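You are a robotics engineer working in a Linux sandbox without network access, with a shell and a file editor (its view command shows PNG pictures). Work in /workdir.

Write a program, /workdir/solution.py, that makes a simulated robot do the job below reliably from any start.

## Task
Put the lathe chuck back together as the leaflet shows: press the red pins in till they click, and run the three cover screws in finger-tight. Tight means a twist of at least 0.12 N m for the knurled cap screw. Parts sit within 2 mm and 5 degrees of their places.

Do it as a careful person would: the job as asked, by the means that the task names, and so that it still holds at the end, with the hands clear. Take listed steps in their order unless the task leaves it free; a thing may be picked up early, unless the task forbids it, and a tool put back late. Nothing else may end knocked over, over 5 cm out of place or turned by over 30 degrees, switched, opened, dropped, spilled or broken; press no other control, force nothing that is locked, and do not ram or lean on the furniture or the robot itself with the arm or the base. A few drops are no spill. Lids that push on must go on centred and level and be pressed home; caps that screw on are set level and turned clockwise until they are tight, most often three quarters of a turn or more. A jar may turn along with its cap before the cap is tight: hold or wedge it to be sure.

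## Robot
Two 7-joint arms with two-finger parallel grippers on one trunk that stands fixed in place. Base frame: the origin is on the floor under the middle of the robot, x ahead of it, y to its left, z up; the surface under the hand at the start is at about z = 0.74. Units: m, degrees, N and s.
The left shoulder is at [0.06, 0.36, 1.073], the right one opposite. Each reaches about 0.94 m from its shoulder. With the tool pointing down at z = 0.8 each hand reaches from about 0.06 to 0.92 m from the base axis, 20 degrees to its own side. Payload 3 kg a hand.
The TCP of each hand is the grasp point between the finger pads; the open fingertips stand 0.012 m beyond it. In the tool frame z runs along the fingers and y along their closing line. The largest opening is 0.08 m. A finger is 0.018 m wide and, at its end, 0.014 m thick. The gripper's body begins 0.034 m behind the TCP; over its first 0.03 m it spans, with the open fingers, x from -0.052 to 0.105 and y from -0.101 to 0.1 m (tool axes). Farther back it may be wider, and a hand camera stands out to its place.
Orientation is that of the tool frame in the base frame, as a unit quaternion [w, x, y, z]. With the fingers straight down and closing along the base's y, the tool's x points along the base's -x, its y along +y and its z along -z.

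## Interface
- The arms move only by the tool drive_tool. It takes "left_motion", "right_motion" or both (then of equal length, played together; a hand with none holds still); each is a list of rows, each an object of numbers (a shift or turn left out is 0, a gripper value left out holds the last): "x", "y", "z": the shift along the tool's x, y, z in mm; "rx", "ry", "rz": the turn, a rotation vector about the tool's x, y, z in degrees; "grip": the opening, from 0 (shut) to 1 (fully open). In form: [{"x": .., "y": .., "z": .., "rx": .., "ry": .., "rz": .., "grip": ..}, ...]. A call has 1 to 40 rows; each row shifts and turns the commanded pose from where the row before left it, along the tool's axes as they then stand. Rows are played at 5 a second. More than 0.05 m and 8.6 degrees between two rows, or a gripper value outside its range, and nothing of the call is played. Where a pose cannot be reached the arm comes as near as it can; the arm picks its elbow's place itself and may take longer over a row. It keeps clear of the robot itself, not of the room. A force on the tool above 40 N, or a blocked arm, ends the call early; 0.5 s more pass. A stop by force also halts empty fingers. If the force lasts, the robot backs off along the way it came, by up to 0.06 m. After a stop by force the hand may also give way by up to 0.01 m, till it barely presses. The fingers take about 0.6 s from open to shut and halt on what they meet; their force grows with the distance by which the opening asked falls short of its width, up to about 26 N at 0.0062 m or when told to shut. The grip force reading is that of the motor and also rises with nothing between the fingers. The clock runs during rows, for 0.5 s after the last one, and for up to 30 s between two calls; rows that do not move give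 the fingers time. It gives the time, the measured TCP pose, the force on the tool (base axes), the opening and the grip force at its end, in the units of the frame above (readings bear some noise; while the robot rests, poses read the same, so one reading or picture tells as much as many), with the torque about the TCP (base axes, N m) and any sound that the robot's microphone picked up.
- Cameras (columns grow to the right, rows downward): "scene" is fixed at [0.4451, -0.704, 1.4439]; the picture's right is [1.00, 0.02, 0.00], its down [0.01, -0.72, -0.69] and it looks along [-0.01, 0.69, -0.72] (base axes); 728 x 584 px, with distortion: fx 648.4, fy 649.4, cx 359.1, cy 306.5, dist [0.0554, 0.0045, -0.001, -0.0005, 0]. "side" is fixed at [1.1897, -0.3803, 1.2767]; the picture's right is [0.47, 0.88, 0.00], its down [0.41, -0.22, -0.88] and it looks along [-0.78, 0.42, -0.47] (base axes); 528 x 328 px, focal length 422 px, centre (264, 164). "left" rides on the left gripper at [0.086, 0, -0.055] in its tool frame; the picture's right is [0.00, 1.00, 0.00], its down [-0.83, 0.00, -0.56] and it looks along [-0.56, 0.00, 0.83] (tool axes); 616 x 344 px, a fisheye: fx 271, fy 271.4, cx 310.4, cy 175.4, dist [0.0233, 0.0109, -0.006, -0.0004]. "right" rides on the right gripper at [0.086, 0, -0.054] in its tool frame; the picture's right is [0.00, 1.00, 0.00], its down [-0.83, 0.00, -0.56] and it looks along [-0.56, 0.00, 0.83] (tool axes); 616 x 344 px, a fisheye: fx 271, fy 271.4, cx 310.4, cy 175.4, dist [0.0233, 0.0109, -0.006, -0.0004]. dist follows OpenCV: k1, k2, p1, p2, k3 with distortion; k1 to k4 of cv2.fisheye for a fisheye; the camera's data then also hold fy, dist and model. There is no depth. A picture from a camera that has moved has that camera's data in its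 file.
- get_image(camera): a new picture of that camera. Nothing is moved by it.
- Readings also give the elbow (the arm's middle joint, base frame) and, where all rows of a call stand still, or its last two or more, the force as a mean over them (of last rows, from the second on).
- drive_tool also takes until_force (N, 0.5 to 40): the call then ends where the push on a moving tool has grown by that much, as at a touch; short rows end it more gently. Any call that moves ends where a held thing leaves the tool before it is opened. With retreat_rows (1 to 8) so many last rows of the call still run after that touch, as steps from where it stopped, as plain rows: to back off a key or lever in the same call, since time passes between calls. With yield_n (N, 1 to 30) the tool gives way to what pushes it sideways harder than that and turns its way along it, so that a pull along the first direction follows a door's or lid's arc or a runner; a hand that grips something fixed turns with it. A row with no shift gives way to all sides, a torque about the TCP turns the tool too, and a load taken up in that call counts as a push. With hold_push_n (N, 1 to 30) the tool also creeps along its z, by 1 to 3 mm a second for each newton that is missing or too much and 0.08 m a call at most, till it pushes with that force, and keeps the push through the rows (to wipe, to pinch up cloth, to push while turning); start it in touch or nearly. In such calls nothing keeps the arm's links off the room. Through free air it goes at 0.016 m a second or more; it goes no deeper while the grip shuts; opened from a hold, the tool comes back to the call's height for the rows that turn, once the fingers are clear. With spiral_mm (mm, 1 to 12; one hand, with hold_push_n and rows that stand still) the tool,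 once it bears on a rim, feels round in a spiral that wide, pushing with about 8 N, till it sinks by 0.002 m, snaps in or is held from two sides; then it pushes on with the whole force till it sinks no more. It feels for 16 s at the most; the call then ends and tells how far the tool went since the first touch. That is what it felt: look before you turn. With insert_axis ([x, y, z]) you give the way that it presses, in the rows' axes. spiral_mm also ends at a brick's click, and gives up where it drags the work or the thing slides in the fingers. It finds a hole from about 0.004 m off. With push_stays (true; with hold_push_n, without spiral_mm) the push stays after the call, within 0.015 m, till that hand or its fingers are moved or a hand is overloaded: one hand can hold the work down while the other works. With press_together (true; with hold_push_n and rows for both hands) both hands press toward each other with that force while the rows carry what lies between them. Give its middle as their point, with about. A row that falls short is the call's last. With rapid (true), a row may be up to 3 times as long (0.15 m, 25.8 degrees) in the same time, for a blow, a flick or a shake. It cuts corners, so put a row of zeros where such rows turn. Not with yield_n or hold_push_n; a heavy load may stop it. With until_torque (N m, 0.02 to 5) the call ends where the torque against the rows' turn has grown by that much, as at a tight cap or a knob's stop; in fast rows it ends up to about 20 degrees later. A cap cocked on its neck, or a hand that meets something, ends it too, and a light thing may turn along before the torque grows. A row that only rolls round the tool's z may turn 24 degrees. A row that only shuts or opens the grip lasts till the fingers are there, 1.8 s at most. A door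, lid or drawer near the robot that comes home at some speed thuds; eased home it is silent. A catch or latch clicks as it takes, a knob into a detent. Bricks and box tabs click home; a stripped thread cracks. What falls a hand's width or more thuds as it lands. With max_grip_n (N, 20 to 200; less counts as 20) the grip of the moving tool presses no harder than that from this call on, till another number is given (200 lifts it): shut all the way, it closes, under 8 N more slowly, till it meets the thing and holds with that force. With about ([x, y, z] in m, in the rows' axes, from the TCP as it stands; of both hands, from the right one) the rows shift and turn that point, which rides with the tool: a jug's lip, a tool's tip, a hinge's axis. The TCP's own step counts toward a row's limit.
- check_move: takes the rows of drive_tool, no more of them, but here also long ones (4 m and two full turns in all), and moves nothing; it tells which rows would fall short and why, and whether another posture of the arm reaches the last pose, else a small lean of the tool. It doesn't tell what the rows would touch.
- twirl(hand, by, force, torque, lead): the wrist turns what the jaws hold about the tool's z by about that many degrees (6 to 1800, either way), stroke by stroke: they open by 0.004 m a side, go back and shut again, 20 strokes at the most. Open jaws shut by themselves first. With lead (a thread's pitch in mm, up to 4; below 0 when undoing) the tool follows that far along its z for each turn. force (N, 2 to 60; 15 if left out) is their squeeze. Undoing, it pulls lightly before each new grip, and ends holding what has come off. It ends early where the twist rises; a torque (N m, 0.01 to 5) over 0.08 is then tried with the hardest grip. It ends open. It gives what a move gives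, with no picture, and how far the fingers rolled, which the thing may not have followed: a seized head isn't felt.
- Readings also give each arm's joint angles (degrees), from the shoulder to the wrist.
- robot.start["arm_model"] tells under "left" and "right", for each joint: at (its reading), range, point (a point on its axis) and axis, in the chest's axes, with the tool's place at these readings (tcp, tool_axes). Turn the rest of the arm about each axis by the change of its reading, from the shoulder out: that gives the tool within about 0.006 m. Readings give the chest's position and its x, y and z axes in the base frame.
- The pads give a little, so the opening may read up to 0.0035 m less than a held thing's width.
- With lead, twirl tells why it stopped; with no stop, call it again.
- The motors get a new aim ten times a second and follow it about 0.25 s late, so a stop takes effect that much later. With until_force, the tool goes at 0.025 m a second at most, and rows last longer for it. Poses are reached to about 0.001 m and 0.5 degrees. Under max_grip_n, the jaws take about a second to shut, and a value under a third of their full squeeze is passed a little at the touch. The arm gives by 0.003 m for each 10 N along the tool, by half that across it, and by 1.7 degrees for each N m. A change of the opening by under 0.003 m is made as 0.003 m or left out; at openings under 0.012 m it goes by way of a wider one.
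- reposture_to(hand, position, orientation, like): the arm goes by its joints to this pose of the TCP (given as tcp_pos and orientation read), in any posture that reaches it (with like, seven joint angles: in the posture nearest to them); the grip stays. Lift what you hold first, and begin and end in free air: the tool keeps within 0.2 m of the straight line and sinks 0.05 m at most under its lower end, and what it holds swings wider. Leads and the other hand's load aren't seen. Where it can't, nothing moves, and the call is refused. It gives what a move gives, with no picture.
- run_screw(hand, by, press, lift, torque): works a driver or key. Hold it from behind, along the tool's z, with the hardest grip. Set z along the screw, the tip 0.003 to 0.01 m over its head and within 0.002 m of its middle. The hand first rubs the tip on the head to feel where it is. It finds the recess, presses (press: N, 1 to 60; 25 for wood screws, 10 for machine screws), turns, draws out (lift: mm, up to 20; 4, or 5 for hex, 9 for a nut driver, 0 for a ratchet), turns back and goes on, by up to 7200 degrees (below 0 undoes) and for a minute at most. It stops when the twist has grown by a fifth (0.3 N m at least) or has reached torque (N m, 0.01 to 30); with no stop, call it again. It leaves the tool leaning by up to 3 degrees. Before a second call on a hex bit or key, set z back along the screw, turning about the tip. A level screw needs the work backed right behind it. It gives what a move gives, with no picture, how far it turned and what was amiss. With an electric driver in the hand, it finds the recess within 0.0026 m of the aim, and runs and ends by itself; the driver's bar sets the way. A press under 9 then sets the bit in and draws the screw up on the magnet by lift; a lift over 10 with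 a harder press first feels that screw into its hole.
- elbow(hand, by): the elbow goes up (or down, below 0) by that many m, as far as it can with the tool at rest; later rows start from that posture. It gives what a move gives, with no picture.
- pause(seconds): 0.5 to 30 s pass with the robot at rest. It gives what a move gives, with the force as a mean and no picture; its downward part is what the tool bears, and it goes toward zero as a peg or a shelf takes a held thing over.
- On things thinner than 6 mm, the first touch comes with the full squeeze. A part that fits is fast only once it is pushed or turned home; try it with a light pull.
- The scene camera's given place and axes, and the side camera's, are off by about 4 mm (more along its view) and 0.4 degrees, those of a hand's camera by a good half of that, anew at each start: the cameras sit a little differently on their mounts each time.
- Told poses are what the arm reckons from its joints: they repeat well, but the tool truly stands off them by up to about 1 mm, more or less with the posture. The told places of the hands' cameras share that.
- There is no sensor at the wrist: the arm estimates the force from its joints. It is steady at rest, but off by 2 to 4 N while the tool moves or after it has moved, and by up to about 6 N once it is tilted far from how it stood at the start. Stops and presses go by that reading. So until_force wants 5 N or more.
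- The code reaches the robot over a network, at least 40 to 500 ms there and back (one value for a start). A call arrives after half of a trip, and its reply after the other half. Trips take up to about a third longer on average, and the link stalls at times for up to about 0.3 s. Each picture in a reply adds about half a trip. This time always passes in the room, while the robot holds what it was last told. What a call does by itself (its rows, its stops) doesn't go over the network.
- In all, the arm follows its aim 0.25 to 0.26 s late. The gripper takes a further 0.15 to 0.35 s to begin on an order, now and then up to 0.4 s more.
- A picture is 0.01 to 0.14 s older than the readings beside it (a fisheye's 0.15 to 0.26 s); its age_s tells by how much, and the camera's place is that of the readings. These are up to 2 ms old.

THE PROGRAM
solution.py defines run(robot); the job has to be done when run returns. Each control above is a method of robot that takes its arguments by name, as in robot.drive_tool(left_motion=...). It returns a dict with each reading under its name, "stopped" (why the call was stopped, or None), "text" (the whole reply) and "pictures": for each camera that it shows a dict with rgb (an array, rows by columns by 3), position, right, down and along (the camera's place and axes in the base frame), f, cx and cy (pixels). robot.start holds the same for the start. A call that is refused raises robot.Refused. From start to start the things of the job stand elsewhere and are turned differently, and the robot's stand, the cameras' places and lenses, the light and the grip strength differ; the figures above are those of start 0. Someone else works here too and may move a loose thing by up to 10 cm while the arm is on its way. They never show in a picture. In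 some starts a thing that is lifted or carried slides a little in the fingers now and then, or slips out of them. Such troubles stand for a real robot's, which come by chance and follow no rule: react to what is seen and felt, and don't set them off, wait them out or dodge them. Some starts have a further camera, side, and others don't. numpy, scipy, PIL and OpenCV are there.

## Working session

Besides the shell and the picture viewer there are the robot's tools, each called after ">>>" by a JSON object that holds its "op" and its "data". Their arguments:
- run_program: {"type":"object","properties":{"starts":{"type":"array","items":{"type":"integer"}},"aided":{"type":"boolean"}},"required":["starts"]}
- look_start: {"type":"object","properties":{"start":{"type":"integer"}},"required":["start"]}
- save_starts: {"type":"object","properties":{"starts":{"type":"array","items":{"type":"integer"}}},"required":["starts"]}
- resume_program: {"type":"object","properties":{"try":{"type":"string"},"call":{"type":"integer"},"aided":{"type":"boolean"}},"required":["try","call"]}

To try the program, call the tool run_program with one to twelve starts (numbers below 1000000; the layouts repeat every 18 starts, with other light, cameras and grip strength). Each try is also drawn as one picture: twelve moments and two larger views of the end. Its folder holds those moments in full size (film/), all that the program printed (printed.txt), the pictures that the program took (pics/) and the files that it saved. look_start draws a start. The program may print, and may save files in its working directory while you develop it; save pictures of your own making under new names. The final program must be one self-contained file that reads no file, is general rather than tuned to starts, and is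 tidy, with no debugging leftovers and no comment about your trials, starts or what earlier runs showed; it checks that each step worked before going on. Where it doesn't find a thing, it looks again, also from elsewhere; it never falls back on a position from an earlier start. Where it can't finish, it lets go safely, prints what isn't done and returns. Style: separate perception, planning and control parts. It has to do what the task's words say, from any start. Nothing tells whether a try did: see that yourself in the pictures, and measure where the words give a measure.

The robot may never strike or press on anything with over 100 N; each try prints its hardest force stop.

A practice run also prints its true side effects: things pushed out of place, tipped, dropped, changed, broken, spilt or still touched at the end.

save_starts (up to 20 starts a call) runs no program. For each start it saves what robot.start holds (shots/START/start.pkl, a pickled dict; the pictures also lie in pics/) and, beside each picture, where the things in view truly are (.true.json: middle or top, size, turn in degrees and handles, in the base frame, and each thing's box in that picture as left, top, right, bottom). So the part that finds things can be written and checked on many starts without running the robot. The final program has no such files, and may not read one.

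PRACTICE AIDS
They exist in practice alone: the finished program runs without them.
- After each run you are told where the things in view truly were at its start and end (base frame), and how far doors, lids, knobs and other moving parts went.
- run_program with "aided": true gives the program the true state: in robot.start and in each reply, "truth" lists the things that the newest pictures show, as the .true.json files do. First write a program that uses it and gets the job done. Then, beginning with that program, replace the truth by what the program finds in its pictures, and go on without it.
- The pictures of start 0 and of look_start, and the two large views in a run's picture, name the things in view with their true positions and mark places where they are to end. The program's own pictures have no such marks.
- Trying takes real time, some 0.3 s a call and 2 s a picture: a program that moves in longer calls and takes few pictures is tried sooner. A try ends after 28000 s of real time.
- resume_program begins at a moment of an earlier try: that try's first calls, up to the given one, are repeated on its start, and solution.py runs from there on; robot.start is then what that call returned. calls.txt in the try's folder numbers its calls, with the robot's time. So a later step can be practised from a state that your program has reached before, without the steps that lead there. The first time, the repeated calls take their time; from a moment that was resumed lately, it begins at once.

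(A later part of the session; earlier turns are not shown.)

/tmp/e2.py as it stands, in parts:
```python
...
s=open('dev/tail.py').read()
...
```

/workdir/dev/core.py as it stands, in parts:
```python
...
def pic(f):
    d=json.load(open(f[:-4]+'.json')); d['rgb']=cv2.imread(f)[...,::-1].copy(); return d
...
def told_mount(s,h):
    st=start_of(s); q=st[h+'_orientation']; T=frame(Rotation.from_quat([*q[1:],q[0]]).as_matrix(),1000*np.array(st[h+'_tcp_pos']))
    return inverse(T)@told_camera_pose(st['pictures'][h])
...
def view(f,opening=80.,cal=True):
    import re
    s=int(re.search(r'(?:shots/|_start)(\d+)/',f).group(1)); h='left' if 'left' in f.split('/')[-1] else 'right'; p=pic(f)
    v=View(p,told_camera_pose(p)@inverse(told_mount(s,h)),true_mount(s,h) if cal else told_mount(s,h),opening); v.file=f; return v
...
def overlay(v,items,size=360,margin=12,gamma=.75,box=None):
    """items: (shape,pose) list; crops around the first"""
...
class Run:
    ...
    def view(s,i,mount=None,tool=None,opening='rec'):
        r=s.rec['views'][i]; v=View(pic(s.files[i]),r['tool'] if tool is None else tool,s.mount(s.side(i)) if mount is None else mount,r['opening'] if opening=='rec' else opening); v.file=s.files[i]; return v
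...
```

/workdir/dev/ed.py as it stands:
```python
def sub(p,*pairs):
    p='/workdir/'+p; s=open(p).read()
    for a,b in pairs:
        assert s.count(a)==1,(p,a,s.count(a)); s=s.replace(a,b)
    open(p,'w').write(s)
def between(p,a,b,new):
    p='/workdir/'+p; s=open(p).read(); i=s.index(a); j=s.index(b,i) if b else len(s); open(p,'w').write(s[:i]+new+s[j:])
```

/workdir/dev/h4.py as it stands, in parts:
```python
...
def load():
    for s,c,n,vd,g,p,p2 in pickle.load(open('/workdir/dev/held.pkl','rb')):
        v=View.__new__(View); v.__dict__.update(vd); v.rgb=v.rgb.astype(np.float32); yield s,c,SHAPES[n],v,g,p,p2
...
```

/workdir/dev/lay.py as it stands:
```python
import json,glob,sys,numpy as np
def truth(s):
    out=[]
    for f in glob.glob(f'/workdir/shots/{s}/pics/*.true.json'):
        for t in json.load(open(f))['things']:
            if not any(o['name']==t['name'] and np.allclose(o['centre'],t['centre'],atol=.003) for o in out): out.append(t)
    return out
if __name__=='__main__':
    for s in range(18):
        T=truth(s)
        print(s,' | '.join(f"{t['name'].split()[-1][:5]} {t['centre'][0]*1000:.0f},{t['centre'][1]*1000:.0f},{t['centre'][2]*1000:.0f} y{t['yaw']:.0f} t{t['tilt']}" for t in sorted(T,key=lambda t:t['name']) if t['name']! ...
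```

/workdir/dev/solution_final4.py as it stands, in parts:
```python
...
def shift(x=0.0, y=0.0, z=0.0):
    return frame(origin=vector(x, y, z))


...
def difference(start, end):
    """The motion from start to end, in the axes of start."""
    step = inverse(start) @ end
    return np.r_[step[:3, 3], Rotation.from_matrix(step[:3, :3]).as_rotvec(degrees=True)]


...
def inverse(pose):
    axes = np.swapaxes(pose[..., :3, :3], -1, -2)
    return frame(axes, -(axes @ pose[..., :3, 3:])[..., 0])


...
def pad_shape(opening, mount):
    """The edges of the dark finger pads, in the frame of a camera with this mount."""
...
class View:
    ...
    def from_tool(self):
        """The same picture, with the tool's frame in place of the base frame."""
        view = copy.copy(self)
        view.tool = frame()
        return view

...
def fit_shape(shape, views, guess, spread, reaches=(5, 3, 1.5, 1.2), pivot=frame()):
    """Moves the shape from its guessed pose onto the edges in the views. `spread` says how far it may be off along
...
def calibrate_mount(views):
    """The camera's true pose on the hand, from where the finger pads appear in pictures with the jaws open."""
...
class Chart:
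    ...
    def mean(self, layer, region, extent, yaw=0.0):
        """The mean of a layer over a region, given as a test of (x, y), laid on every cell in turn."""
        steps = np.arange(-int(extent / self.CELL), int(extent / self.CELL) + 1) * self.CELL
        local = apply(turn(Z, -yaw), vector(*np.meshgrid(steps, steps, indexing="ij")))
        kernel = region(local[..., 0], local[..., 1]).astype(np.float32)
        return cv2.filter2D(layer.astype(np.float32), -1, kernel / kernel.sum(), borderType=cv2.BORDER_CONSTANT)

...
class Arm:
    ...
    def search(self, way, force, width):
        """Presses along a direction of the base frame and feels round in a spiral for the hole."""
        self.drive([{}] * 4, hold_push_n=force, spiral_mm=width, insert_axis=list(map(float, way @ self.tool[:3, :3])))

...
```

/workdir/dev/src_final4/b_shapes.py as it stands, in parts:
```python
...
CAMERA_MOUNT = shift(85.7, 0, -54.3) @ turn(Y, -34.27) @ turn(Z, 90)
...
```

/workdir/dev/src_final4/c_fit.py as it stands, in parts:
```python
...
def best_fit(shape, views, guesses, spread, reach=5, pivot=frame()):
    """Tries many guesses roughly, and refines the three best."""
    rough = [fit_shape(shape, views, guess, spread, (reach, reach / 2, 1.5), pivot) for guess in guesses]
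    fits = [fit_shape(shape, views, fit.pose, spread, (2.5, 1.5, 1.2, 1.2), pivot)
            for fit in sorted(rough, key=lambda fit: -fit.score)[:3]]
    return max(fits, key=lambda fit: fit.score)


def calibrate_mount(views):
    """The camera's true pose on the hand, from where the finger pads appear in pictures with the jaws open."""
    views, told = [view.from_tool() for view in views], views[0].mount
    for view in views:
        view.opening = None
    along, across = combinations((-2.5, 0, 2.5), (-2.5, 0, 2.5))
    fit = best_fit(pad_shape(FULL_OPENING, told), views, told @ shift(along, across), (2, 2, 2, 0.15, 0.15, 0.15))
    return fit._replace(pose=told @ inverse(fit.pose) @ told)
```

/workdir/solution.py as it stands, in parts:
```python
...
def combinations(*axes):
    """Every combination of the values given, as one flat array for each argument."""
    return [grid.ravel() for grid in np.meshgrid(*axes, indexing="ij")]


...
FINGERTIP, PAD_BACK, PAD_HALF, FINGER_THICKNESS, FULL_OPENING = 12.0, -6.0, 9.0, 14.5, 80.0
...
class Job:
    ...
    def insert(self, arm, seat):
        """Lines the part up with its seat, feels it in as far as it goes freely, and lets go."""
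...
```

```bash
cd /workdir && cat src/e_close.py; grep -n "CAMERA_MOUNT" src/*.py; grep -n "def pad_shape" -A22 src/b_shapes.py; grep -n "def finger_boxes" -A10 src/*.py; cat dev/montage.py
```

```text
# ======================================================================================================
# Perception: close looks at single things
# ======================================================================================================

GLANCE_SCORE = 0.17  # how well a part has to fit a single picture, where its pose is nearly known
CLUTTER_SCORE = 0.32  # how well a rod has to fit among the chuck's many edges
LEANING_SCORE = 0.24  # how well a disc has to fit, where every way to lean has been tried


def settled(scene, shape, pose):
    """A fitted pose, laid level if it is nearly so, and not sunk into what is under it."""
    if isinstance(shape, Disc):
        rest = scene.support(place(pose)[None])[0]
        flat = angle_between(axis_of(pose), Z) < 2.5
        return upright(vector(*pose[:2, 3], max(pose[2, 3], rest)), yaw_of(pose)) if flat else pose
    head, rise = apply(pose, shape.head * Z), 90 - angle_between(axis_of(pose), Z)
    rest = scene.support(head[None])[0] + shape.radius
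    if scene.block is not None and level_distance(apply(cradles(scene.block), shape.head * Z), head).min() < 6:
        rest = TABLE + CRADLE_HEIGHT
    if abs(rise) < 9 and head[2] < rest + 3:
        head[2], rise = np.clip(head[2], rest, rest + 0.8), 0
    return lying(head, yaw_of(pose, 2), rise) @ shift(z=-shape.head)


def best_shifted(shape, views, trials):
    """The dozen best of some poses, each moved by the best of the shifts that are given with it."""
    scored = []
    for pose, shifts in trials:
        score = scan(shape, views, pose, shifts)
        scored.append((score.max(), frame(origin=shifts[score.argmax()]) @ pose))
    return [pose for _, pose in sorted(scored, key=lambda pair: -pair[0])[:12]]


def disc_guesses(scene, shape, views, centre, span):
    """The likeliest poses of a disc that lies or leans on whatever is within `span` of a place."""
    def trial(yaw, lean):
        pose = upright(centre, yaw) @ turn(Y, lean) @ shift(z=-shape.middle)
        skin = apply(pose, shape.skin[::2]) + spots[:, None]
        return pose, spots + vector(z=(scene.support(skin) - skin[..., 2]).max(1))

    spots = vector(*combinations(*2 * [np.arange(-span, span + 1, 3)]))
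    spots = spots[level_distance(spots, 0) <= span]
    leans = [(0, 0)] + list(product(range(0, 360, 30), range(15, 91 if shape is RING else 31, 15)))
    return best_shifted(shape, views, (trial(*lean) for lean in leans))


def rod_guesses(scene, shape, views, centre, span):
    """The likeliest poses of a rod that lies or stands within `span` of a place."""
    spots = centre + vector(*combinations(*2 * [np.arange(-span, span + 1, 2.5)]))
    spots[:, 2] = scene.support(spots)
    base = vector(*centre[:2], np.median(spots[:, 2]))
    flat = lying(base + shape.radius * Z, np.arange(0, 360, 12)) @ shift(z=-shape.middle)
    standing = [lying(base - shape.back * Z, 0, 90), lying(base + shape.tip * Z, 0, -90)]
    return best_shifted(shape, views, [(pose, spots - base) for pose in list(flat) + standing])


def locate_rod(scene, part, views):
    """Finds the head first, lying or standing, then tries every way in which the rod may point from there."""
    def refined(guesses, reach):
        return best_fit(shape, views, guesses, (4, 4, 4, 15, 15, 0.01), reach, shift(z=shape.head))

    shape = part.shape
    rough = refined(rod_guesses(scene, shape, views, part.centre, shape.tip / 2 + 8) + [part.pose], 4)
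    yaw, rise = combinations(range(0, 360, 20), (0, 30, -25, 55))
    guesses = lying(apply(rough.pose, shape.head * Z), np.r_[yaw, 0], np.r_[rise, 90]) @ shift(z=-shape.head)
    return refined(np.concatenate([guesses, [rough.pose, settled(scene, shape, rough.pose)]]), 3.5)


def fit_disc(shape, views, guess):
    nudges = np.vstack([np.zeros(3), 6 * heading(np.arange(0, 360, 60))])
    nudge, yaw = combinations(range(len(nudges)), range(0, 120, 10) if shape is COVER else [0])
    return best_fit(shape, views, guess @ upright(nudges[nudge], yaw), (4, 4, 3, 3, 3, 5), 6)


def search_disc(scene, shape, views, centre, span):
    guesses = disc_guesses(scene, shape, views, centre, span)
    return fit_disc(shape, views, best_fit(shape, views, guesses, (4, 4, 4, 15, 15, 5), 6, shift(z=shape.middle)).pose)


def locate_disc(scene, part, views):
    """Tries the pose in which it is thought to lie, and if that fits ill, every way in which it may lean there."""
    fit = fit_disc(part.shape, views, part.pose)
    if fit.score > (0.42 if part.shape is RING else 0.3):
        return fit
    leaning = search_disc(scene, part.shape, views, part.centre, 24)
    return leaning if leaning.score > max(fit.score, LEANING_SCORE) else fit


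def plausible(scene, shape, pose, views):
    """Whether a part could lie so and be seen. Seated rods and the chuck's holes can look like a loose rod that is
    inside them or behind them."""
    head, loose = apply(pose, shape.head * Z), [part for part in scene.parts if not part.fitted]
    if isinstance(shape, Disc) or not scene.over_chuck(head, 80):
        return True
    in_sight = any(view.sees(head[None])[0] and scene.sight(place(view.pose), head, loose) > -1 for view in views)
    seated = [apply(part.pose, shape.head * Z) for part in scene.parts if part.fitted and part.shape is shape]
    return in_sight and scene.clearance(head, loose) > 2 and all(np.linalg.norm(spot - head) > 13 for spot in seated)


def find_on_chuck(scene, shape, views, expected):
    """A part that was lost over the chuck: in the pose expected, or anywhere on top."""
    def new(pose):
        known = any(np.linalg.norm(place(pose) - place(part.pose)) < 15 for part in scene.loose(shape))
        return not known and plausible(scene, shape, pose, views)

    if isinstance(shape, Disc):
        fits, least = [search_disc(scene, shape, views, place(scene.chuck), 72)], LEANING_SCORE
    else:
        centres = apply(scene.chuck, vector(*combinations(*2 * [np.arange(-75, 76, 50)])))
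        rough = [fit_shape(shape, views, guess, (4, 4, 4, 15, 15, 5), (6, 3, 1.5), shift(z=shape.head))
                 for centre in centres for guess in rod_guesses(scene, shape, views, centre, 25)[:4]]
        rough = sorted((fit for fit in rough if new(fit.pose)), key=lambda fit: -fit.score)
        fits, least = [locate_rod(scene, Part(shape, fit.pose), views) for fit in rough[:4]], CLUTTER_SCORE
    kept = fit_shape(shape, views, expected, np.full(6, 1.5))
    best = max([fit for fit in fits if new(fit.pose)] + [kept._replace(score=1.2 * kept.score)],
               key=lambda fit: fit.score)
    return Part(shape, best.pose) if best.score > least else None


def locate(scene, part, views):
    """Brings a part's pose, and the block's if that is in view, up to date; tells whether the part is there."""
    if scene.block is not None and level_distance(part.centre, place(scene.block)) < BLOCK_SIZE[1]:
        fit = fit_shape(BLOCK, views, scene.block, (3, 3, 0.01, 0.01, 0.01, 1.5))
        if fit.score > BLOCK.least_score:
            scene.block = fit.pose
    fit = (locate_disc if isinstance(part.shape, Disc) else locate_rod)(scene, part, views)
    if fit.score < part.shape.least_score or not plausible(scene, part.shape, fit.pose, views):
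        return False
    part.pose = settled(scene, part.shape, fit.pose)
    return True


def has_moved(scene, part, view):
    """Whether a picture in which the part should show fails to show it there."""
    fit = fit_shape(part.shape, [view], part.pose, np.full(6, 1.5), (4, 2, 1.2), shift(z=part.shape.middle))
    moved = np.linalg.norm(apply(fit.pose, part.shape.middle * Z) - part.centre)
    return (fit.score < GLANCE_SCORE or moved > 2.5) and scene.sight(place(view.pose), part.centre, [part]) > 3


def locate_chuck(guess, views, turns):
    return best_fit(CHUCK, views, guess @ turn(Z, turns), (3, 3, 3, 0.01, 0.01, 2), reach=4)


def locate_gripped(shape, view, pose, holder, play, across):
    """A part between the pads of the tool `holder`: within `play` of this pose, unless it has plainly slid out
    (or across, by so much) or drooped."""
    pads = holder @ shift(z=FINGERTIP / 2)
    pivot, lever = inverse(pose) @ pads, apply(inverse(pads) @ pose, shape.middle * Z)[0]
    kept = fit_shape(shape, [view], pose, play, (5, 3, 2, 1.5, 1.2), pivot)
    x, z, droop = combinations(across, (0, 2, 4, 6, 8), np.arange(0, min(2 * abs(lever), 14) + 1, 7) * -np.sign(lever))
    guesses = pads @ shift(x, 0, z) @ turn(Y, droop) @ inverse(pads) @ pose
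    spread = np.maximum(play, (0, 0, 1.5, 0, min(abs(lever), 4), 0))
    slid = max((fit_shape(shape, [view], guess, spread, (3, 2, 1.2, 1.2), pivot) for guess in guesses),
               key=lambda fit: fit.evidence)
    return slid if slid.evidence > 1.35 * kept.evidence else kept


def locate_offered(shape, view, pose, holder):
    """The pose of a pin or screw that the other hand holds out."""
    return locate_gripped(shape, view, pose, holder, (0.8, 0.8, 0.8, 2.5, 2.5, 2.5), (-3, 0, 3))


def locate_held(shape, view, held):
    """The pose of a part in the frame of the tool that holds it, and whose camera this is."""
    view, play = view.from_tool(), (0.5, 0.3, 0.5, 1, 1.5, 1.5)
    fit = locate_gripped(shape, view, held, frame(), play, [0])
    return best_fit(shape, [view], fit.pose @ turn(Z, np.arange(-18, 19, 3)), play, 3) if shape is COVER else fit


src/b_shapes.py:202:CAMERA_MOUNT = shift(85.7, 0, -54.3) @ turn(Y, -34.27) @ turn(Z, 90)
src/h_control.py:31:        self.mount, self.mount_score = CAMERA_MOUNT, 0.0
214:def pad_shape(opening, mount):
215-    """The edges of the dark finger pads, in the frame of a camera with this mount."""
216-    front, back, tip, thickness = PAD_LOOK
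217-    pieces = []
218-    for sign in (-1, 1):
219-        inner, outer = sign * (opening / 2 + 3), sign * (opening / 2 + thickness)
220-        pieces += [line_edges((front, outer, back + 1), (front, outer, tip - 1), sign * Y, 10, DARK),
221-                   line_edges((2 - PAD_HALF, outer, back), (front - 2, outer, back), sign * Y, 10, DARK),
222-                   line_edges((front, inner, tip), (front, outer - sign, tip), Z, 8, DARK)]
223-    edges, to_camera = joined(pieces), inverse(mount)
224-    return Shape("pads", extra=[edges._replace(point=apply(to_camera, edges.point),
225-                                               tangent=edges.tangent @ to_camera[:3, :3].T,
226-                                               outward=edges.outward @ to_camera[:3, :3].T)])
227-
228-
src/b_shapes.py:207:def finger_boxes(opening):
src/b_shapes.py-208-    """The fingers as boxes (low corner, high corner) in the tool's frame."""
src/b_shapes.py-209-    steps = np.array([[(-PAD_HALF, 0, PAD_BACK), (PAD_HALF, FINGER_THICKNESS, FINGERTIP)],
src/b_shapes.py-210-                      [(-10, 9, -15), (10, 21, PAD_BACK)], [(-11, 12, -34), (11, 28, -15)]]) + opening / 2 * Y
src/b_shapes.py-211-    return np.concatenate([steps, np.sort(steps * [1, -1, 1], axis=1)])
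src/b_shapes.py-212-
src/b_shapes.py-213-
src/b_shapes.py-214-def pad_shape(opening, mount):
src/b_shapes.py-215-    """The edges of the dark finger pads, in the frame of a camera with this mount."""
src/b_shapes.py-216-    front, back, tip, thickness = PAD_LOOK
src/b_shapes.py-217-    pieces = []
import sys,cv2,numpy as np
def montage(files,cols,scale=1.0,out='dev/m.png',labels=None):
    ims=[cv2.imread(f) if isinstance(f,str) else f for f in files]
    ims=[cv2.resize(i,None,fx=scale,fy=scale,interpolation=cv2.INTER_AREA if scale<1 else cv2.INTER_CUBIC) for i in ims]
    h=max(i.shape[0] for i in ims); w=max(i.shape[1] for i in ims)
    rows=(len(ims)+cols-1)//cols
    M=np.zeros((rows*h,cols*w,3),np.uint8)
    for k,i in enumerate(ims):
        r,c=divmod(k,cols); M[r*h:r*h+i.shape[0],c*w:c*w+i.shape[1]]=i
        if labels: cv2.putText(M,str(labels[k]),(c*w+5,r*h+20),0,0.6,(0,255,255),2)
    cv2.imwrite(out,M)
```

```bash
cd /workdir && python - <<'E'
import cv2,numpy as np
d='runs/045_start18007/pics/'
n=['011_right','126_right','128_right','132_right','140_right','004_left']
im=[cv2.imread(d+k+'.png') for k in n]
for i,k in zip(im,n): cv2.putText(i,k,(5,15),0,0.5,(0,255,255),1)
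cv2.imwrite('dev/m.png',np.vstack([np.hstack(im[i:i+2]) for i in (0,2,4)]))
E
```

```text
(no output)
```

View /workdir/dev/m.png

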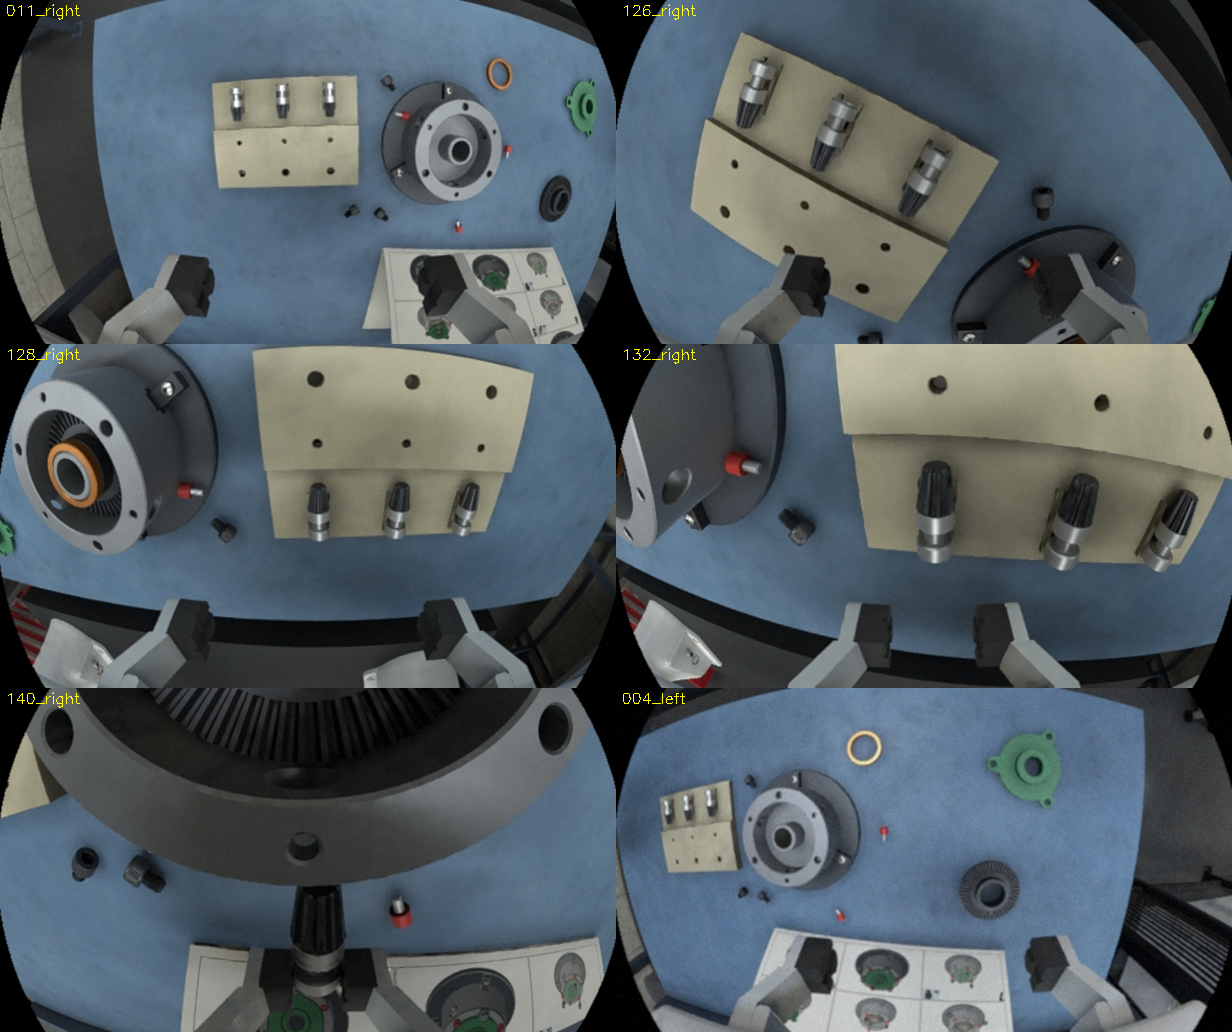

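>>> {"op": "save_starts", "data": {"starts": [18007,18004]}}

```text
shots/18007: start.pkl, pics/000_scene.true.json, pics/000_right.true.json, pics/000_left.true.json, pics/000_side.true.json
shots/18004: start.pkl, pics/000_scene.true.json, pics/000_right.true.json, pics/000_left.true.json, pics/000_side.true.json
```

```bash
cd /workdir/dev && cat > p13.py <<'E'
from core import *
d='/workdir/runs/045_start18007/pics/'; s=18007
for h,n in (('right',(11,13)),('right',(16,18)),('right',(31,34)),('right',(0,)),('left',(4,7))):
    V=[view(d+'%03d_%s.png'%(k,h),cal=False) for k in n]
    for v in V: v.mount=CAMERA_MOUNT
    f=calibrate_mount(V); print(h,n,'score %.2f'%f.score,difference(CAMERA_MOUNT,f.pose),'told',difference(CAMERA_MOUNT,told_mount(s,h)))
    p=pic(V[0].file); print('   ',{k:p[k] for k in ('f','fy','cx','cy','dist')})
E
python p13.py; sed -n 30,60p core.py; sed -n 196,206p ../src/b_shapes.py
```

```text
right (11, 13) score 0.41 [ 1.32 -2.75  1.01  0.04 -0.05 -0.09] told [ 0.8   0.71  1.09 -0.   -0.01 -0.03]
    {'f': 271.0, 'fy': 271.4, 'cx': 310.4, 'cy': 175.4, 'dist': [0.0233, 0.0109, -0.006, -0.0004]}
right (16, 18) score 0.38 [ 1.25 -2.87  0.99  0.02 -0.02 -0.09] told [ 0.8   0.71  1.09 -0.   -0.01 -0.03]
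    {'f': 271.0, 'fy': 271.4, 'cx': 310.4, 'cy': 175.4, 'dist': [0.0233, 0.0109, -0.006, -0.0004]}
right (31, 34) score 0.38 [ 1.27 -2.8   1.04  0.02 -0.03 -0.11] told [ 0.8   0.71  1.09 -0.   -0.01 -0.03]
    {'f': 271.0, 'fy': 271.4, 'cx': 310.4, 'cy': 175.4, 'dist': [0.0233, 0.0109, -0.006, -0.0004]}
right (0,) score 0.42 [ 1.3  -2.88  1.04  0.01 -0.04 -0.09] told [ 0.8   0.71  1.09 -0.   -0.01 -0.03]
    {'f': 271.0, 'fy': 271.4, 'cx': 310.4, 'cy': 175.4, 'dist': [0.0233, 0.0109, -0.006, -0.0004]}
left (4, 7) score 0.72 [-2.25 -0.76 -1.92  0.02  0.    0.04] told [-0.6  -0.29  0.77  0.01  0.01 -0.06]
    {'f': 271.0, 'fy': 271.4, 'cx': 310.4, 'cy': 175.4, 'dist': [0.0233, 0.0109, -0.006, -0.0004]}
    for k,(sh,po) in enumerate(items):
        e=sh.outline(apply(inverse(po),place(v.pose))); P=apply(po,e.point); ok=v.sees(P); px=v.project(P)[ok]
        if k==0 and box is None:
            if not len(px): px=np.array([v.centre])
            c=(px.min(0)+px.max(0))/2; h=(px.max(0)-px.min(0)).max()/2+margin; box=(c,h)
        pts+=list(px); cols+=[(200,200,200) if a==b else COL[max(a,b) if min(a,b)==0 else a] for a,b in zip(e.inside[ok],e.outside[ok])]
    c,h=box; s=size/(2*h); M=np.array([[s,0,size/2-s*c[0]],[0,s,size/2-s*c[1]]])
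    im=cv2.imread(v.file) if hasattr(v,'file') else v.rgb[...,::-1]
    im=cv2.warpAffine((255*(im/255.)**gamma).astype(np.uint8),M,(size,size),flags=cv2.INTER_CUBIC)
    for p,k in zip(pts,cols): cv2.circle(im,tuple(int(x) for x in np.round((M@np.r_[p,1])*16)),20,k,-1,cv2.LINE_AA,4)
    return im
def rim_report(shape,items,reach=3):
    """items: (view,pose). Per (z,r) circle: least-squares dz, dr."""
    G={}
    for v,po in items:
        m=match_edges(shape,po,v,reach)
        if not m: continue
        rad=unit(m.point*[1,1,0]); e=lambda d:((v.project(apply(po,m.point+d))-m.pixel)*m.normal).sum(1)
        e0=e(0); J=np.stack([e(.1*Z)-e0,e(.1*rad)-e0],1)*10
        for p,j,r,w in zip(m.point,J,e0,m.weight):
            k=(round(p[2],2),round(np.hypot(*p[:2]),2))
            if any(abs(k[0]-z)<.01 and abs(k[1]-q)<.01 for z,q in zip(shape.z,shape.r)): G.setdefault(k,[]).append((*j,r,w))
    for k,a in sorted(G.items()):
        a=np.array(a); x=np.zeros(2)
        for _ in range(8):
            w=a[:,3]/(1+((a[:,:2]@x+a[:,2])/.7)**2); x=-np.linalg.solve((a[:,:2].T*w)@a[:,:2]+.05*np.eye(2),(a[:,:2].T*w)@a[:,2])
        print('  ',shape.name,(float(k[0]),float(k[1])),'->',np.array(k)+x,'n',len(a),'w',round(a[:,3].mean(),2))
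class Run:
    def __init__(s,d):
        s.d=glob.glob(f'/workdir/runs/{d}*')[0] if not d.startswith('/') else d; s.rec=pickle.load(open(s.d+'/rec.pkl','rb'))
        s.files=[f for f in sorted(glob.glob(s.d+'/pics/*.png'),key=lambda f:int(f.split('/')[-1].split('_')[0])) if not f.split('/')[-1].startswith('000')]
                     for angles, radius in ((PIN_ANGLES, 3.75), (SCREW_ANGLES, 5.25)) for angle in angles],
              blank=lambda points: level_distance(points, 0) < np.where(points[:, 2] < -30, RIM_RADIUS, HUB_RADIUS) + 1)
BLOCK = Shape("block", extra=block_edges())
LEAFLET = Shape("leaflet", extra=leaflet_edges())

# The hand camera in the tool's frame, as drawn; each one sits a little off it.
CAMERA_MOUNT = shift(85.7, 0, -54.3) @ turn(Y, -34.27) @ turn(Z, 90)
FINGERTIP, PAD_BACK, PAD_HALF, FINGER_THICKNESS, FULL_OPENING = 12.0, -6.0, 9.0, 14.5, 80.0
PAD_LOOK = (8.35, -4.8, 9.25, 9.65)  # the front, back, tip and thickness of a pad's dark part
```

```bash
cd /workdir/dev && cat > p14.py <<'E'
from core import *
d='/workdir/runs/045_start18007/pics/'
V=[view(d+'%03d_right.png'%k,cal=False) for k in (11,13)]
for v in V: v.mount=CAMERA_MOUNT
W=[v.from_tool() for v in V]
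for w in W: w.opening=None
told=CAMERA_MOUNT; sh=pad_shape(80,told); R=[]
for x,y,z in product(np.arange(-6,7,3.),np.arange(-6,7,3.),(-4,0,4)):
    f=fit_shape(sh,W,told@shift(x,y,z),np.array((2,2,2,.15,.15,.15))); R.append((f.score,difference(told,told@inverse(f.pose)@told),(x,y,z),f.pose))
R.sort(key=lambda r:-r[0])
for r in R[:4]+R[10:40:6]: print('%.2f'%r[0],r[1],np.array(r[2]))
bad=calibrate_mount(V).pose
ims=[overlay(W[0],[(sh,p)],size=600,box=(np.array([318.,285]),170))[200:420] for p in (told@inverse(bad)@told,R[0][3])]
cv2.imwrite('m.png',np.vstack([cv2.resize(i,None,fx=2,fy=2) for i in ims]))
# distribution over all runs with debug records
import re
A=[]
for f in sorted(glob.glob('/workdir/runs/0*/rec.pkl')):
    r=pickle.load(open(f,'rb'))
    for q in r.get('fits',[]):
        if q['shape']=='pads': A.append((q['score'],*difference(CAMERA_MOUNT,q['pose'])[:3],f.split('/')[3]))
B=np.array([a[:4] for a in A]); print(len(B),'score pct',np.percentile(B[:,0],(0,2,10,50,100)),'sd',B[:,1:].std(0),'mean',B[:,1:].mean(0),'max',np.abs(B[:,1:]).max(0))
print(sorted(A)[:6])
E
python p14.py
```

```text
0.73 [-2.43 -0.56  8.23  0.04 -0.06 -0.12] [ 3.  0. -4.]
0.73 [-2.43 -0.61  8.24  0.01 -0.06 -0.12] [ 3.  3. -4.]
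0.73 [-2.35 -0.65  8.25 -0.01 -0.09 -0.1 ] [ 0.  6. -4.]
0.73 [-2.43 -0.64  8.21  0.   -0.05 -0.11] [3. 6. 0.]
0.41 [ 1.24 -2.79  1.06  0.01 -0.02 -0.07] [0. 3. 0.]
0.39 [ 1.99 -2.27  2.29  0.01 -0.02 -0.  ] [-3.  0. -4.]
0.38 [-6.53 -2.91  1.11  0.02 -0.02 -0.04] [ 6.  0. -4.]
0.31 [-3.13 -5.18 -5.69 -0.01 -0.01 -0.04] [3. 6. 4.]
0.24 [-5.58 -3.75 -1.35  0.   -0.04 -0.04] [3. 3. 0.]
182 score pct [0.65 0.7  0.72 0.77 0.81] sd [1.33 1.4  2.52] mean [-0.19 -0.74  0.07] max [3.52 3.53 7.73]
[(np.float64(0.6542991017630477), np.float64(-2.160015401008675), np.float64(-2.6056304380922413), np.float64(-5.559946212899064), '022_start1806'), (np.float64(0.6852009427057784), np.float64(1.9415881178843277), np.float64(-0.6811462682247864), np.float64(-0.6970542829442934), '031_start3609'), (0.6918375985122002, np.float64(-3.5058983680200186), np.float64(-3.172434624251096), np.float64(1.236683384438848), '020_start4'), (np.float64(0.6967329164073115), np.float64(-1.9151153175415552), np.float64(1.942341549185791), np.float64(4.303860257253049), '035_start2'), (np.float64(0.6981326341289125), np.float64(-1.912835322036831), np.float64(1.943058305041646), np.float64(4.300546269453761), '021_start2'), (0.7000415072761614, np.float64(-1.9159819199893324), np.float64(1.9111297847686188), np.float64(4.318572882080076), '020_start2')]
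```

View /workdir/dev/m.png

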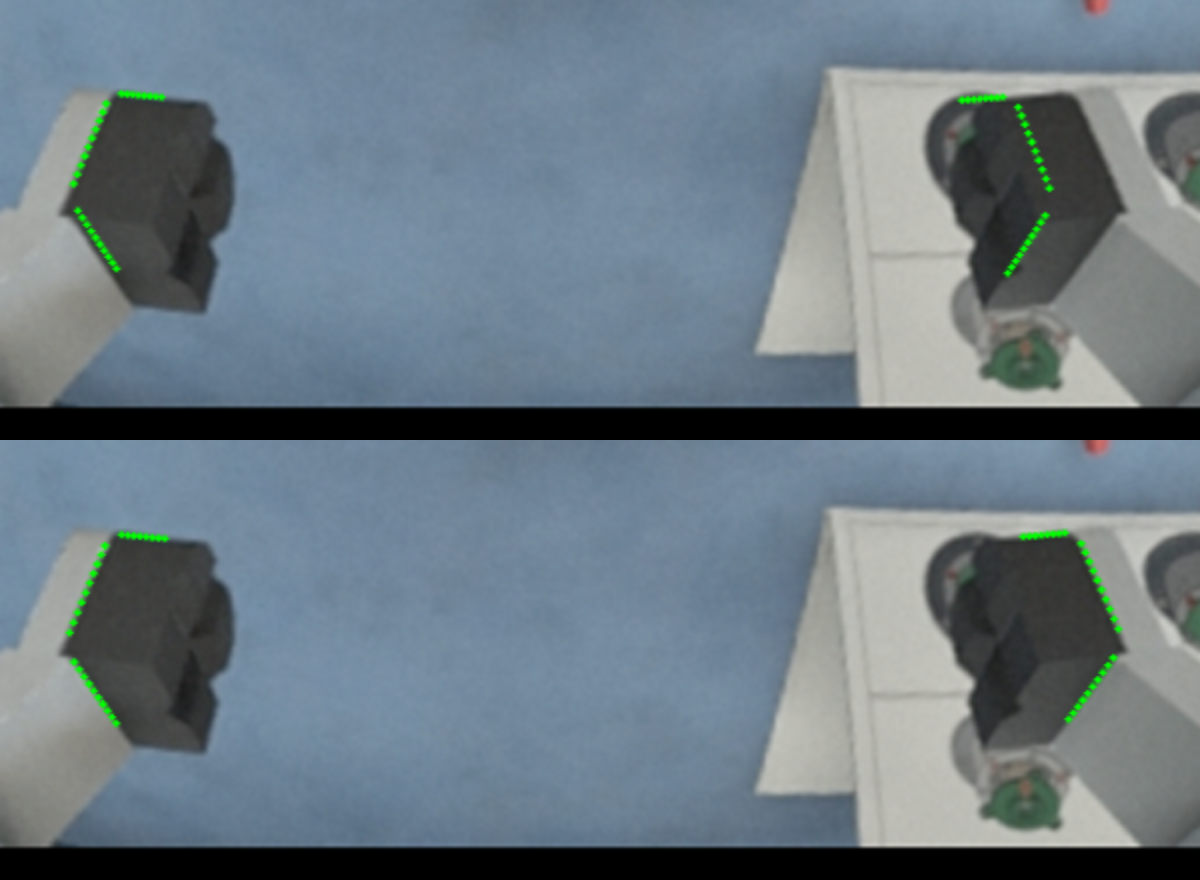

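```bash
cd /workdir && python - <<'E'
import glob,re,collections
cnt=collections.Counter(); shown=0
for f in sorted(glob.glob('runs/0[23]*/log.txt')):
    L=open(f).read().split('\n'); seqs=[]; cur=None
    for i,l in enumerate(L):
        if '_force=34' in l: cur=[]; seqs.append(cur)
        if ('_force=34' in l or '_force=39' in l) and cur is not None:
            m=re.search(r'(\w) m\d+ \[\s*([-\d.]+)\s+([-\d.]+)\s+([-\d.]+)\s*\] F \[\s*([-\d.]+)\s+([-\d.]+)\s+([-\d.]+)',l)
            h=next((x.split()[-1] for x in L[i:i+9] if 'NOTE height' in x),'?'); lim=re.search(r'limit at (\d+)',l)
            cur.append('%s(%.0f,%.0f,%.1f) F%s%s%s h%s'%(m[1],float(m[2]),float(m[3]),float(m[4]),m[7],' lim'+lim[1] if lim else '',' SNAP' if 'snap' in l else '',h))
    for s in seqs:
        cnt[len(s)]+=1
        if len(s)>=2 and shown<45: print(f.split('/')[1],' | '.join(s)); shown+=1
print(cnt)
E
grep -n "_force=34" -B6 -A8 runs/031_start3602/log.txt | head -32 | cut -c1-200
```

```text
021_start6 l(680,50,837.5) F3.4 h4.38 | l(681,50,836.9) F3.9 lim42 h4.39 | l(681,50,833.0) F3.8 lim56 SNAP h0.28
021_start6 l(590,-2,838.4) F3.4 h5.23 | l(592,-1,837.0) F6.2 h4.5 | l(592,-1,833.3) F4.3 lim58 SNAP h0.29
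022_start1801 l(630,101,836.7) F2.8 h4.34 | l(630,101,833.1) F-0.6 lim46 SNAP h0.66
022_start1801 l(540,49,837.1) F4.2 h4.86 | l(540,49,833.1) F0.2 lim62 SNAP h0.55
022_start1803 r(440,-2,838.0) F0.4 h4.11 | r(441,-1,836.1) F-0.7 SNAP h0.09
022_start1807 r(441,53,837.6) F3.4 h3.92 | r(442,52,833.8) F2.7 SNAP h0.15
022_start1811 r(440,102,837.3) F0.2 h4.22 | r(440,102,833.5) F1.7 SNAP h0.21
022_start1815 l(631,-50,838.1) F2.5 h4.48 | l(632,-50,835.3) F1.4 lim40 SNAP h0.78
028_start3604 l(540,52,837.2) F-0.4 h4.3 | l(541,51,836.7) F0.4 lim42 h3.86 | l(541,52,833.4) F0.7 lim43 SNAP h0.46
028_start3610 l(490,-52,838.9) F1.7 h5.74 | l(491,-52,836.8) F0. lim44 h3.88 | l(490,-51,832.7) F1.4 lim60 SNAP h-0.32
031_start3605 l(439,3,836.6) F1.8 h3.79 | l(440,3,833.7) F0.4 lim55 SNAP h0.29
031_start3607 r(440,-52,838.6) F2.2 h4.98 | r(440,-52,833.4) F2.5 SNAP h-0.14
031_start3607 l(531,0,837.6) F3.4 h4.27 | l(532,1,833.1) F4.4 lim50 SNAP h0.07
031_start3611 r(441,-1,839.1) F0.6 h5.81 | r(441,-2,833.4) F1.3 lim43 SNAP h0.41
038_start10805 l(530,-51,836.8) F2.1 h3.52 | l(530,-51,833.1) F3.7 lim56 SNAP h-0.18
038_start3605 r(441,-101,838.4) F-0.3 h1.78 | r(442,-102,834.3) F0.8 lim42 SNAP h0.2
039_start0 l(580,101,837.4) F3. h4.49 | l(581,101,833.5) F0.1 lim59 SNAP h0.26
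039_start13 l(540,-3,837.7) F2.5 h4.62 | l(541,-2,837.0) F0.5 lim42 h3.69 | l(542,-2,833.4) F4.1 lim46 SNAP h0.1
Counter({1: 127, 2: 13, 3: 5})grep: runs/031_start3602/log.txt: No such file or directory
```

```bash
cd /workdir && ls runs/045_start18004/pics | grep png | tr '\n' ' ' | cut -c300-; python - <<'E'
import cv2,numpy as np,glob
fs=sorted(glob.glob('runs/045_start18004/pics/*.png'),key=lambda f:int(f.split('/')[-1].split('_')[0]))
fs=[f for f in fs if int(f.split('/')[-1].split('_')[0])>300][:6]
im=[cv2.imread(k) for k in fs]
for i,k in zip(im,fs): cv2.putText(i,k.split('/')[-1],(5,15),0,0.5,(0,255,255),1)
cv2.imwrite('dev/m.png',np.vstack([np.hstack(im[i:i+2]) for i in (0,2,4)]))
E
```

```text
93_right.png 102_right.png 118_right.png 120_right.png 124_right.png 132_right.png 150_right.png 152_right.png 156_right.png 164_right.png 181_right.png 186_right.png 189_right.png 201_left.png 212_left.png 235_right.png 240_right.png 246_right.png 258_left.png 270_left.png 305_right.png 307_right.png 310_right.png 321_left.png 331_left.png 381_left.png 383_left.png 396_left.png 398_left.png 411_left.png 413_left.png 426_left.png 428_left.png 441_left.png 443_left.png 456_left.png 458_left.png 471_left.png 473_left.png 486_left.png 488_left.png 500_left.png 502_left.png 
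```

View /workdir/dev/m.png

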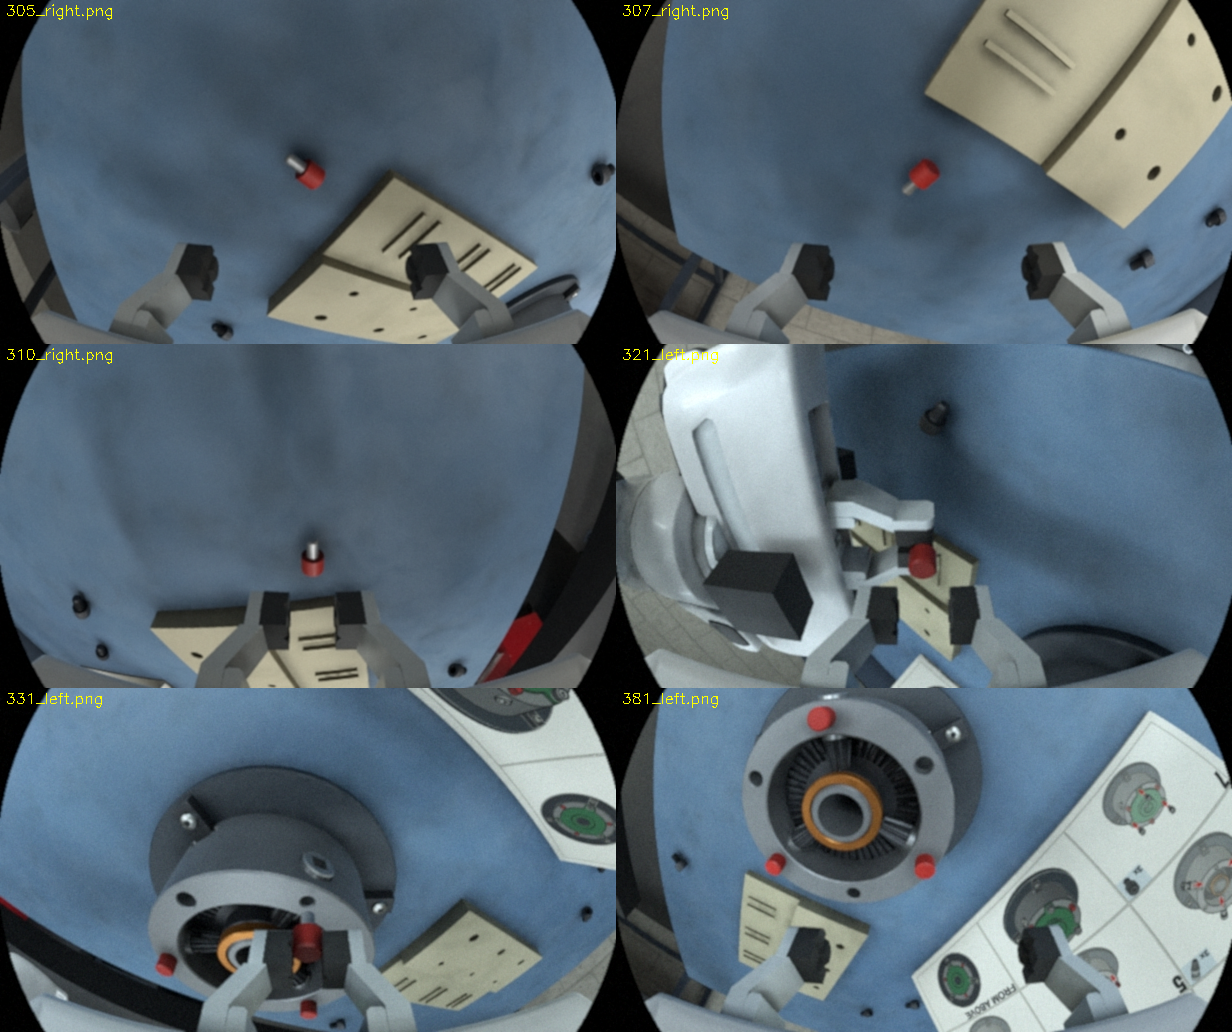

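```bash
cd /workdir && python - <<'E'
import sys; sys.path.insert(0,'/workdir/dev')
from ed import sub
sub('src/c_fit.py',('''    along, across = combinations((-2.5, 0, 2.5), (-2.5, 0, 2.5))
    fit = best_fit(pad_shape(FULL_OPENING, told), views, told @ shift(along, across), (2, 2, 2, 0.15, 0.15, 0.15))
''','''    guesses = told @ shift(*combinations(np.arange(-5, 6, 2.5), np.arange(-5, 6, 2.5), np.arange(-10, 11, 4)))
    fit = best_fit(pad_shape(FULL_OPENING, told), views, guesses, (2, 2, 2, 0.15, 0.15, 0.15))
'''))
E
cat > dev/probe_head.py <<'E'
import numpy as np
def show(tag,r):
    extra=[l[:110] for l in r['text'].split('\n') if l and not l.startswith(('left','right','time','chest','stops so'))]
    print('%-10s t%.1f'%(tag,r['time']),np.round(1000*np.array(r['left_tcp_pos']),1),'F',r['left_force'],'T',r['left_ft_torque'],'w',r['left_width'],' | '.join(extra))
    return r
def go(robot,tag,rows,**k): return show(tag,robot.drive_tool(left_motion=rows,**k))
def z(r): return 1000*r['left_tcp_pos'][2]
E
cat dev/probe_head.py - > solution.py <<'E'
def run(robot):
    r=show('start',robot.start); print(r['left_orientation'],r['left_joint angles']); z0=z(r)
    r=go(robot,'down',[{'z':1}]*int(z0-840)+[{}]*3)
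    for k in range(16):
        r=go(robot,'1.5mm',[{'z':.75}]*2+[{}]*3)
        if r['stopped']: break
    for step,force in ((1,34),(2,39),(3,39),(4,39)):
        r=go(robot,'up',[{'z':(z(r)-z0)/2}]*2+[{}])
        r=go(robot,'press%d'%step,[{'z':step}]*int(min(39,40/step))+[{}],until_force=force)
        r=go(robot,'up',[{'z':(z(r)-z0)/2}]*2+[{}])
        r=go(robot,'feel',[{'z':1.5}]*10+[{}],until_force=7)
E
```

```text
(no output)
```

>>> {"op": "resume_program", "data": {"try": "045_start18004", "call": 298}}

```text
start 18004: the program ran to its end; ended at 710 s after 31 calls; force stops 5, the hardest at 82 N; side effects: sc pin2 is still touched; picture: runs/047_start18004/film.png
truly, at the start (base frame, m): scroll gear middle [0.475, 0.141, 0.752], turned -11.0 degrees; thrust ring middle [0.39, -0.046, 0.744], turned -42.0 degrees; back cover middle [0.701, 0.335, 0.75], turned -33.0 degrees; pinion middle [0.52, -0.19, 0.761], turned -91.0 degrees; pinion middle [0.519, -0.255, 0.761], turned -91.0 degrees; pinion middle [0.518, -0.32, 0.761], turned -91.0 degrees; retaining pin middle [0.68, -0.283, 0.746], turned -80.0 degrees; knurled cap screw middle [0.382, -0.191, 0.748], turned 141.0 degrees; retaining pin middle [0.469, -0.087, 0.746], turned 176.0 degrees; knurled cap screw middle [0.776, -0.301, 0.748], turned -125.0 degrees; retaining pin middle [0.503, -0.402, 0.746], turned -103.0 degrees; knurled cap screw middle [0.723, -0.382, 0.748], turned -119.0 degrees; parts block middle [0.563, -0.256, 0.749], turned -91.0 degrees; leaflet middle [0.836, -0.014, 0.873], turned -92.0 degrees
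truly, at the end (base frame, m): scroll gear middle [0.57, 0.0, 0.786], turned -18.0 degrees; thrust ring middle [0.57, 0.0, 0.802], turned 81.0 degrees; back cover middle [0.701, 0.335, 0.75], turned -33.0 degrees; pinion middle [0.545, 0.043, 0.794], turned -150.0 degrees; pinion middle [0.545, -0.042, 0.794], turned -30.0 degrees; pinion middle [0.619, 0.0, 0.794], turned 90.0 degrees; retaining pin middle [0.54, -0.052, 0.81], turned 120.0 degrees; knurled cap screw middle [0.382, -0.191, 0.748], turned 141.0 degrees; retaining pin middle [0.54, 0.052, 0.81], turned -59.0 degrees; knurled cap screw middle [0.776, -0.301, 0.748], turned -125.0 degrees; retaining pin middle [0.63, 0.0, 0.81], turned 119.0 degrees; knurled cap screw middle [0.723, -0.382, 0.748], turned -119.0 degrees; leaflet middle [0.836, -0.014, 0.873], turned -92.0 degrees; parts block middle [0.563, -0.256, 0.749], turned -91.0 degrees
 t673.1 [631.1  -1.1 837.5] F [-0.4, 1.0, 6.9] T [0.03, 0.12, 0.02] w 0.0002 stopped in row 4 (left hand): the force on the tool passed its limit at 42 N (the readings are from after the 
up         t674.5 [ 6.309e+02 -6.000e-01  8.431e+02] F [0.1, 0.7, 0.3] T [-0.04, -0.05, 0.04] w 0.0 
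press1     t680.2 [631.5  -1.5 837.4] F [-1.3, 2.0, 4.8] T [-0.07, -0.07, 0.02] w 0.0002 stopped in row 24 (left hand): the force on the tool changed by as much as was asked; the commanded pose now l
up         t681.7 [630.6  -1.1 842.9] F [0.8, 0.6, -0.2] T [-0.14, 0.12, -0.04] w 0.0 
feel       t684.0 [631.1  -1.6 837.4] F [1.0, 0.3, 2.0] T [-0.02, 0.1, 0.18] w 0.0 stopped in row 7 (left hand): the force on the tool changed by as much as was asked; the commanded pose now li
up         t685.4 [631.1  -1.5 843.2] F [1.0, 1.1, 0.5] T [-0.12, 0.11, 0.09] w 0.0 
press2     t688.8 [631.4  -1.4 833.1] F [-0.2, 0.4, 3.4] T [-0.06, 0.1, 0.15] w 0.0 heard: snap | stopped in row 13 (left hand): the force on the tool passed its limit at 47 N (the readings are from after the
up         t690.3 [631.6  -1.6 843.2] F [1.2, 0.6, -0.5] T [-0.09, 0.16, 0.07] w 0.0006 
feel       t693.1 [631.8  -1.8 833.2] F [1.1, -0.7, 1.8] T [-0.08, 0.19, 0.2] w 0.0008 stopped in row 10 (left hand): the force on the tool changed by as much as was asked; the commanded pose now l
up         t694.6 [631.9  -1.3 843.7] F [-0.6, 0.2, -1.2] T [-0.06, -0.03, 0.14] w 0.0006 
press3     t697.6 [634.   -1.9 833.3] F [0.8, 0.1, 4.7] T [0.03, -0.05, 0.24] w 0.0024 stopped in row 11 (left hand): the force on the tool passed its limit at 40 N (the readings are from after the
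up         t699.0 [632.9  -2.1 842.8] F [0.7, -0.2, 0.3] T [-0.04, 0.04, 0.03] w 0.0024 
feel       t701.9 [633.   -2.1 833.2] F [1.0, 1.6, 2.6] T [-0.22, 0.07, 0.16] w 0.0026 stopped in row 10 (left hand): the force on the tool changed by as much as was asked; the commanded pose now l
up         t703.3 [633.2  -2.4 843.3] F [0.6, 0.2, -0.3] T [-0.03, -0.01, 0.1] w 0.0024 
press4     t705.9 [634.6  -3.9 833.3] F [1.1, 1.1, 6.4] T [-0.06, 0.01, 0.2] w 0.0106 stopped in row 9 (left hand): the force on the tool passed its limit at 46 N (the readings are from after the 
up         t707.4 [633.9  -3.3 841.8] F [2.2, -0.1, 0.3] T [0.06, 0.14, 0.07] w 0.0056 
feel       t710.1 [634.6  -3.5 833.2] F [-0.1, 1.5, 2.3] T [-0.05, 0.05, 0.09] w 0.0056 stopped in row 9 (left hand): the force on the tool changed by as much as was asked; the commanded pose now li
```

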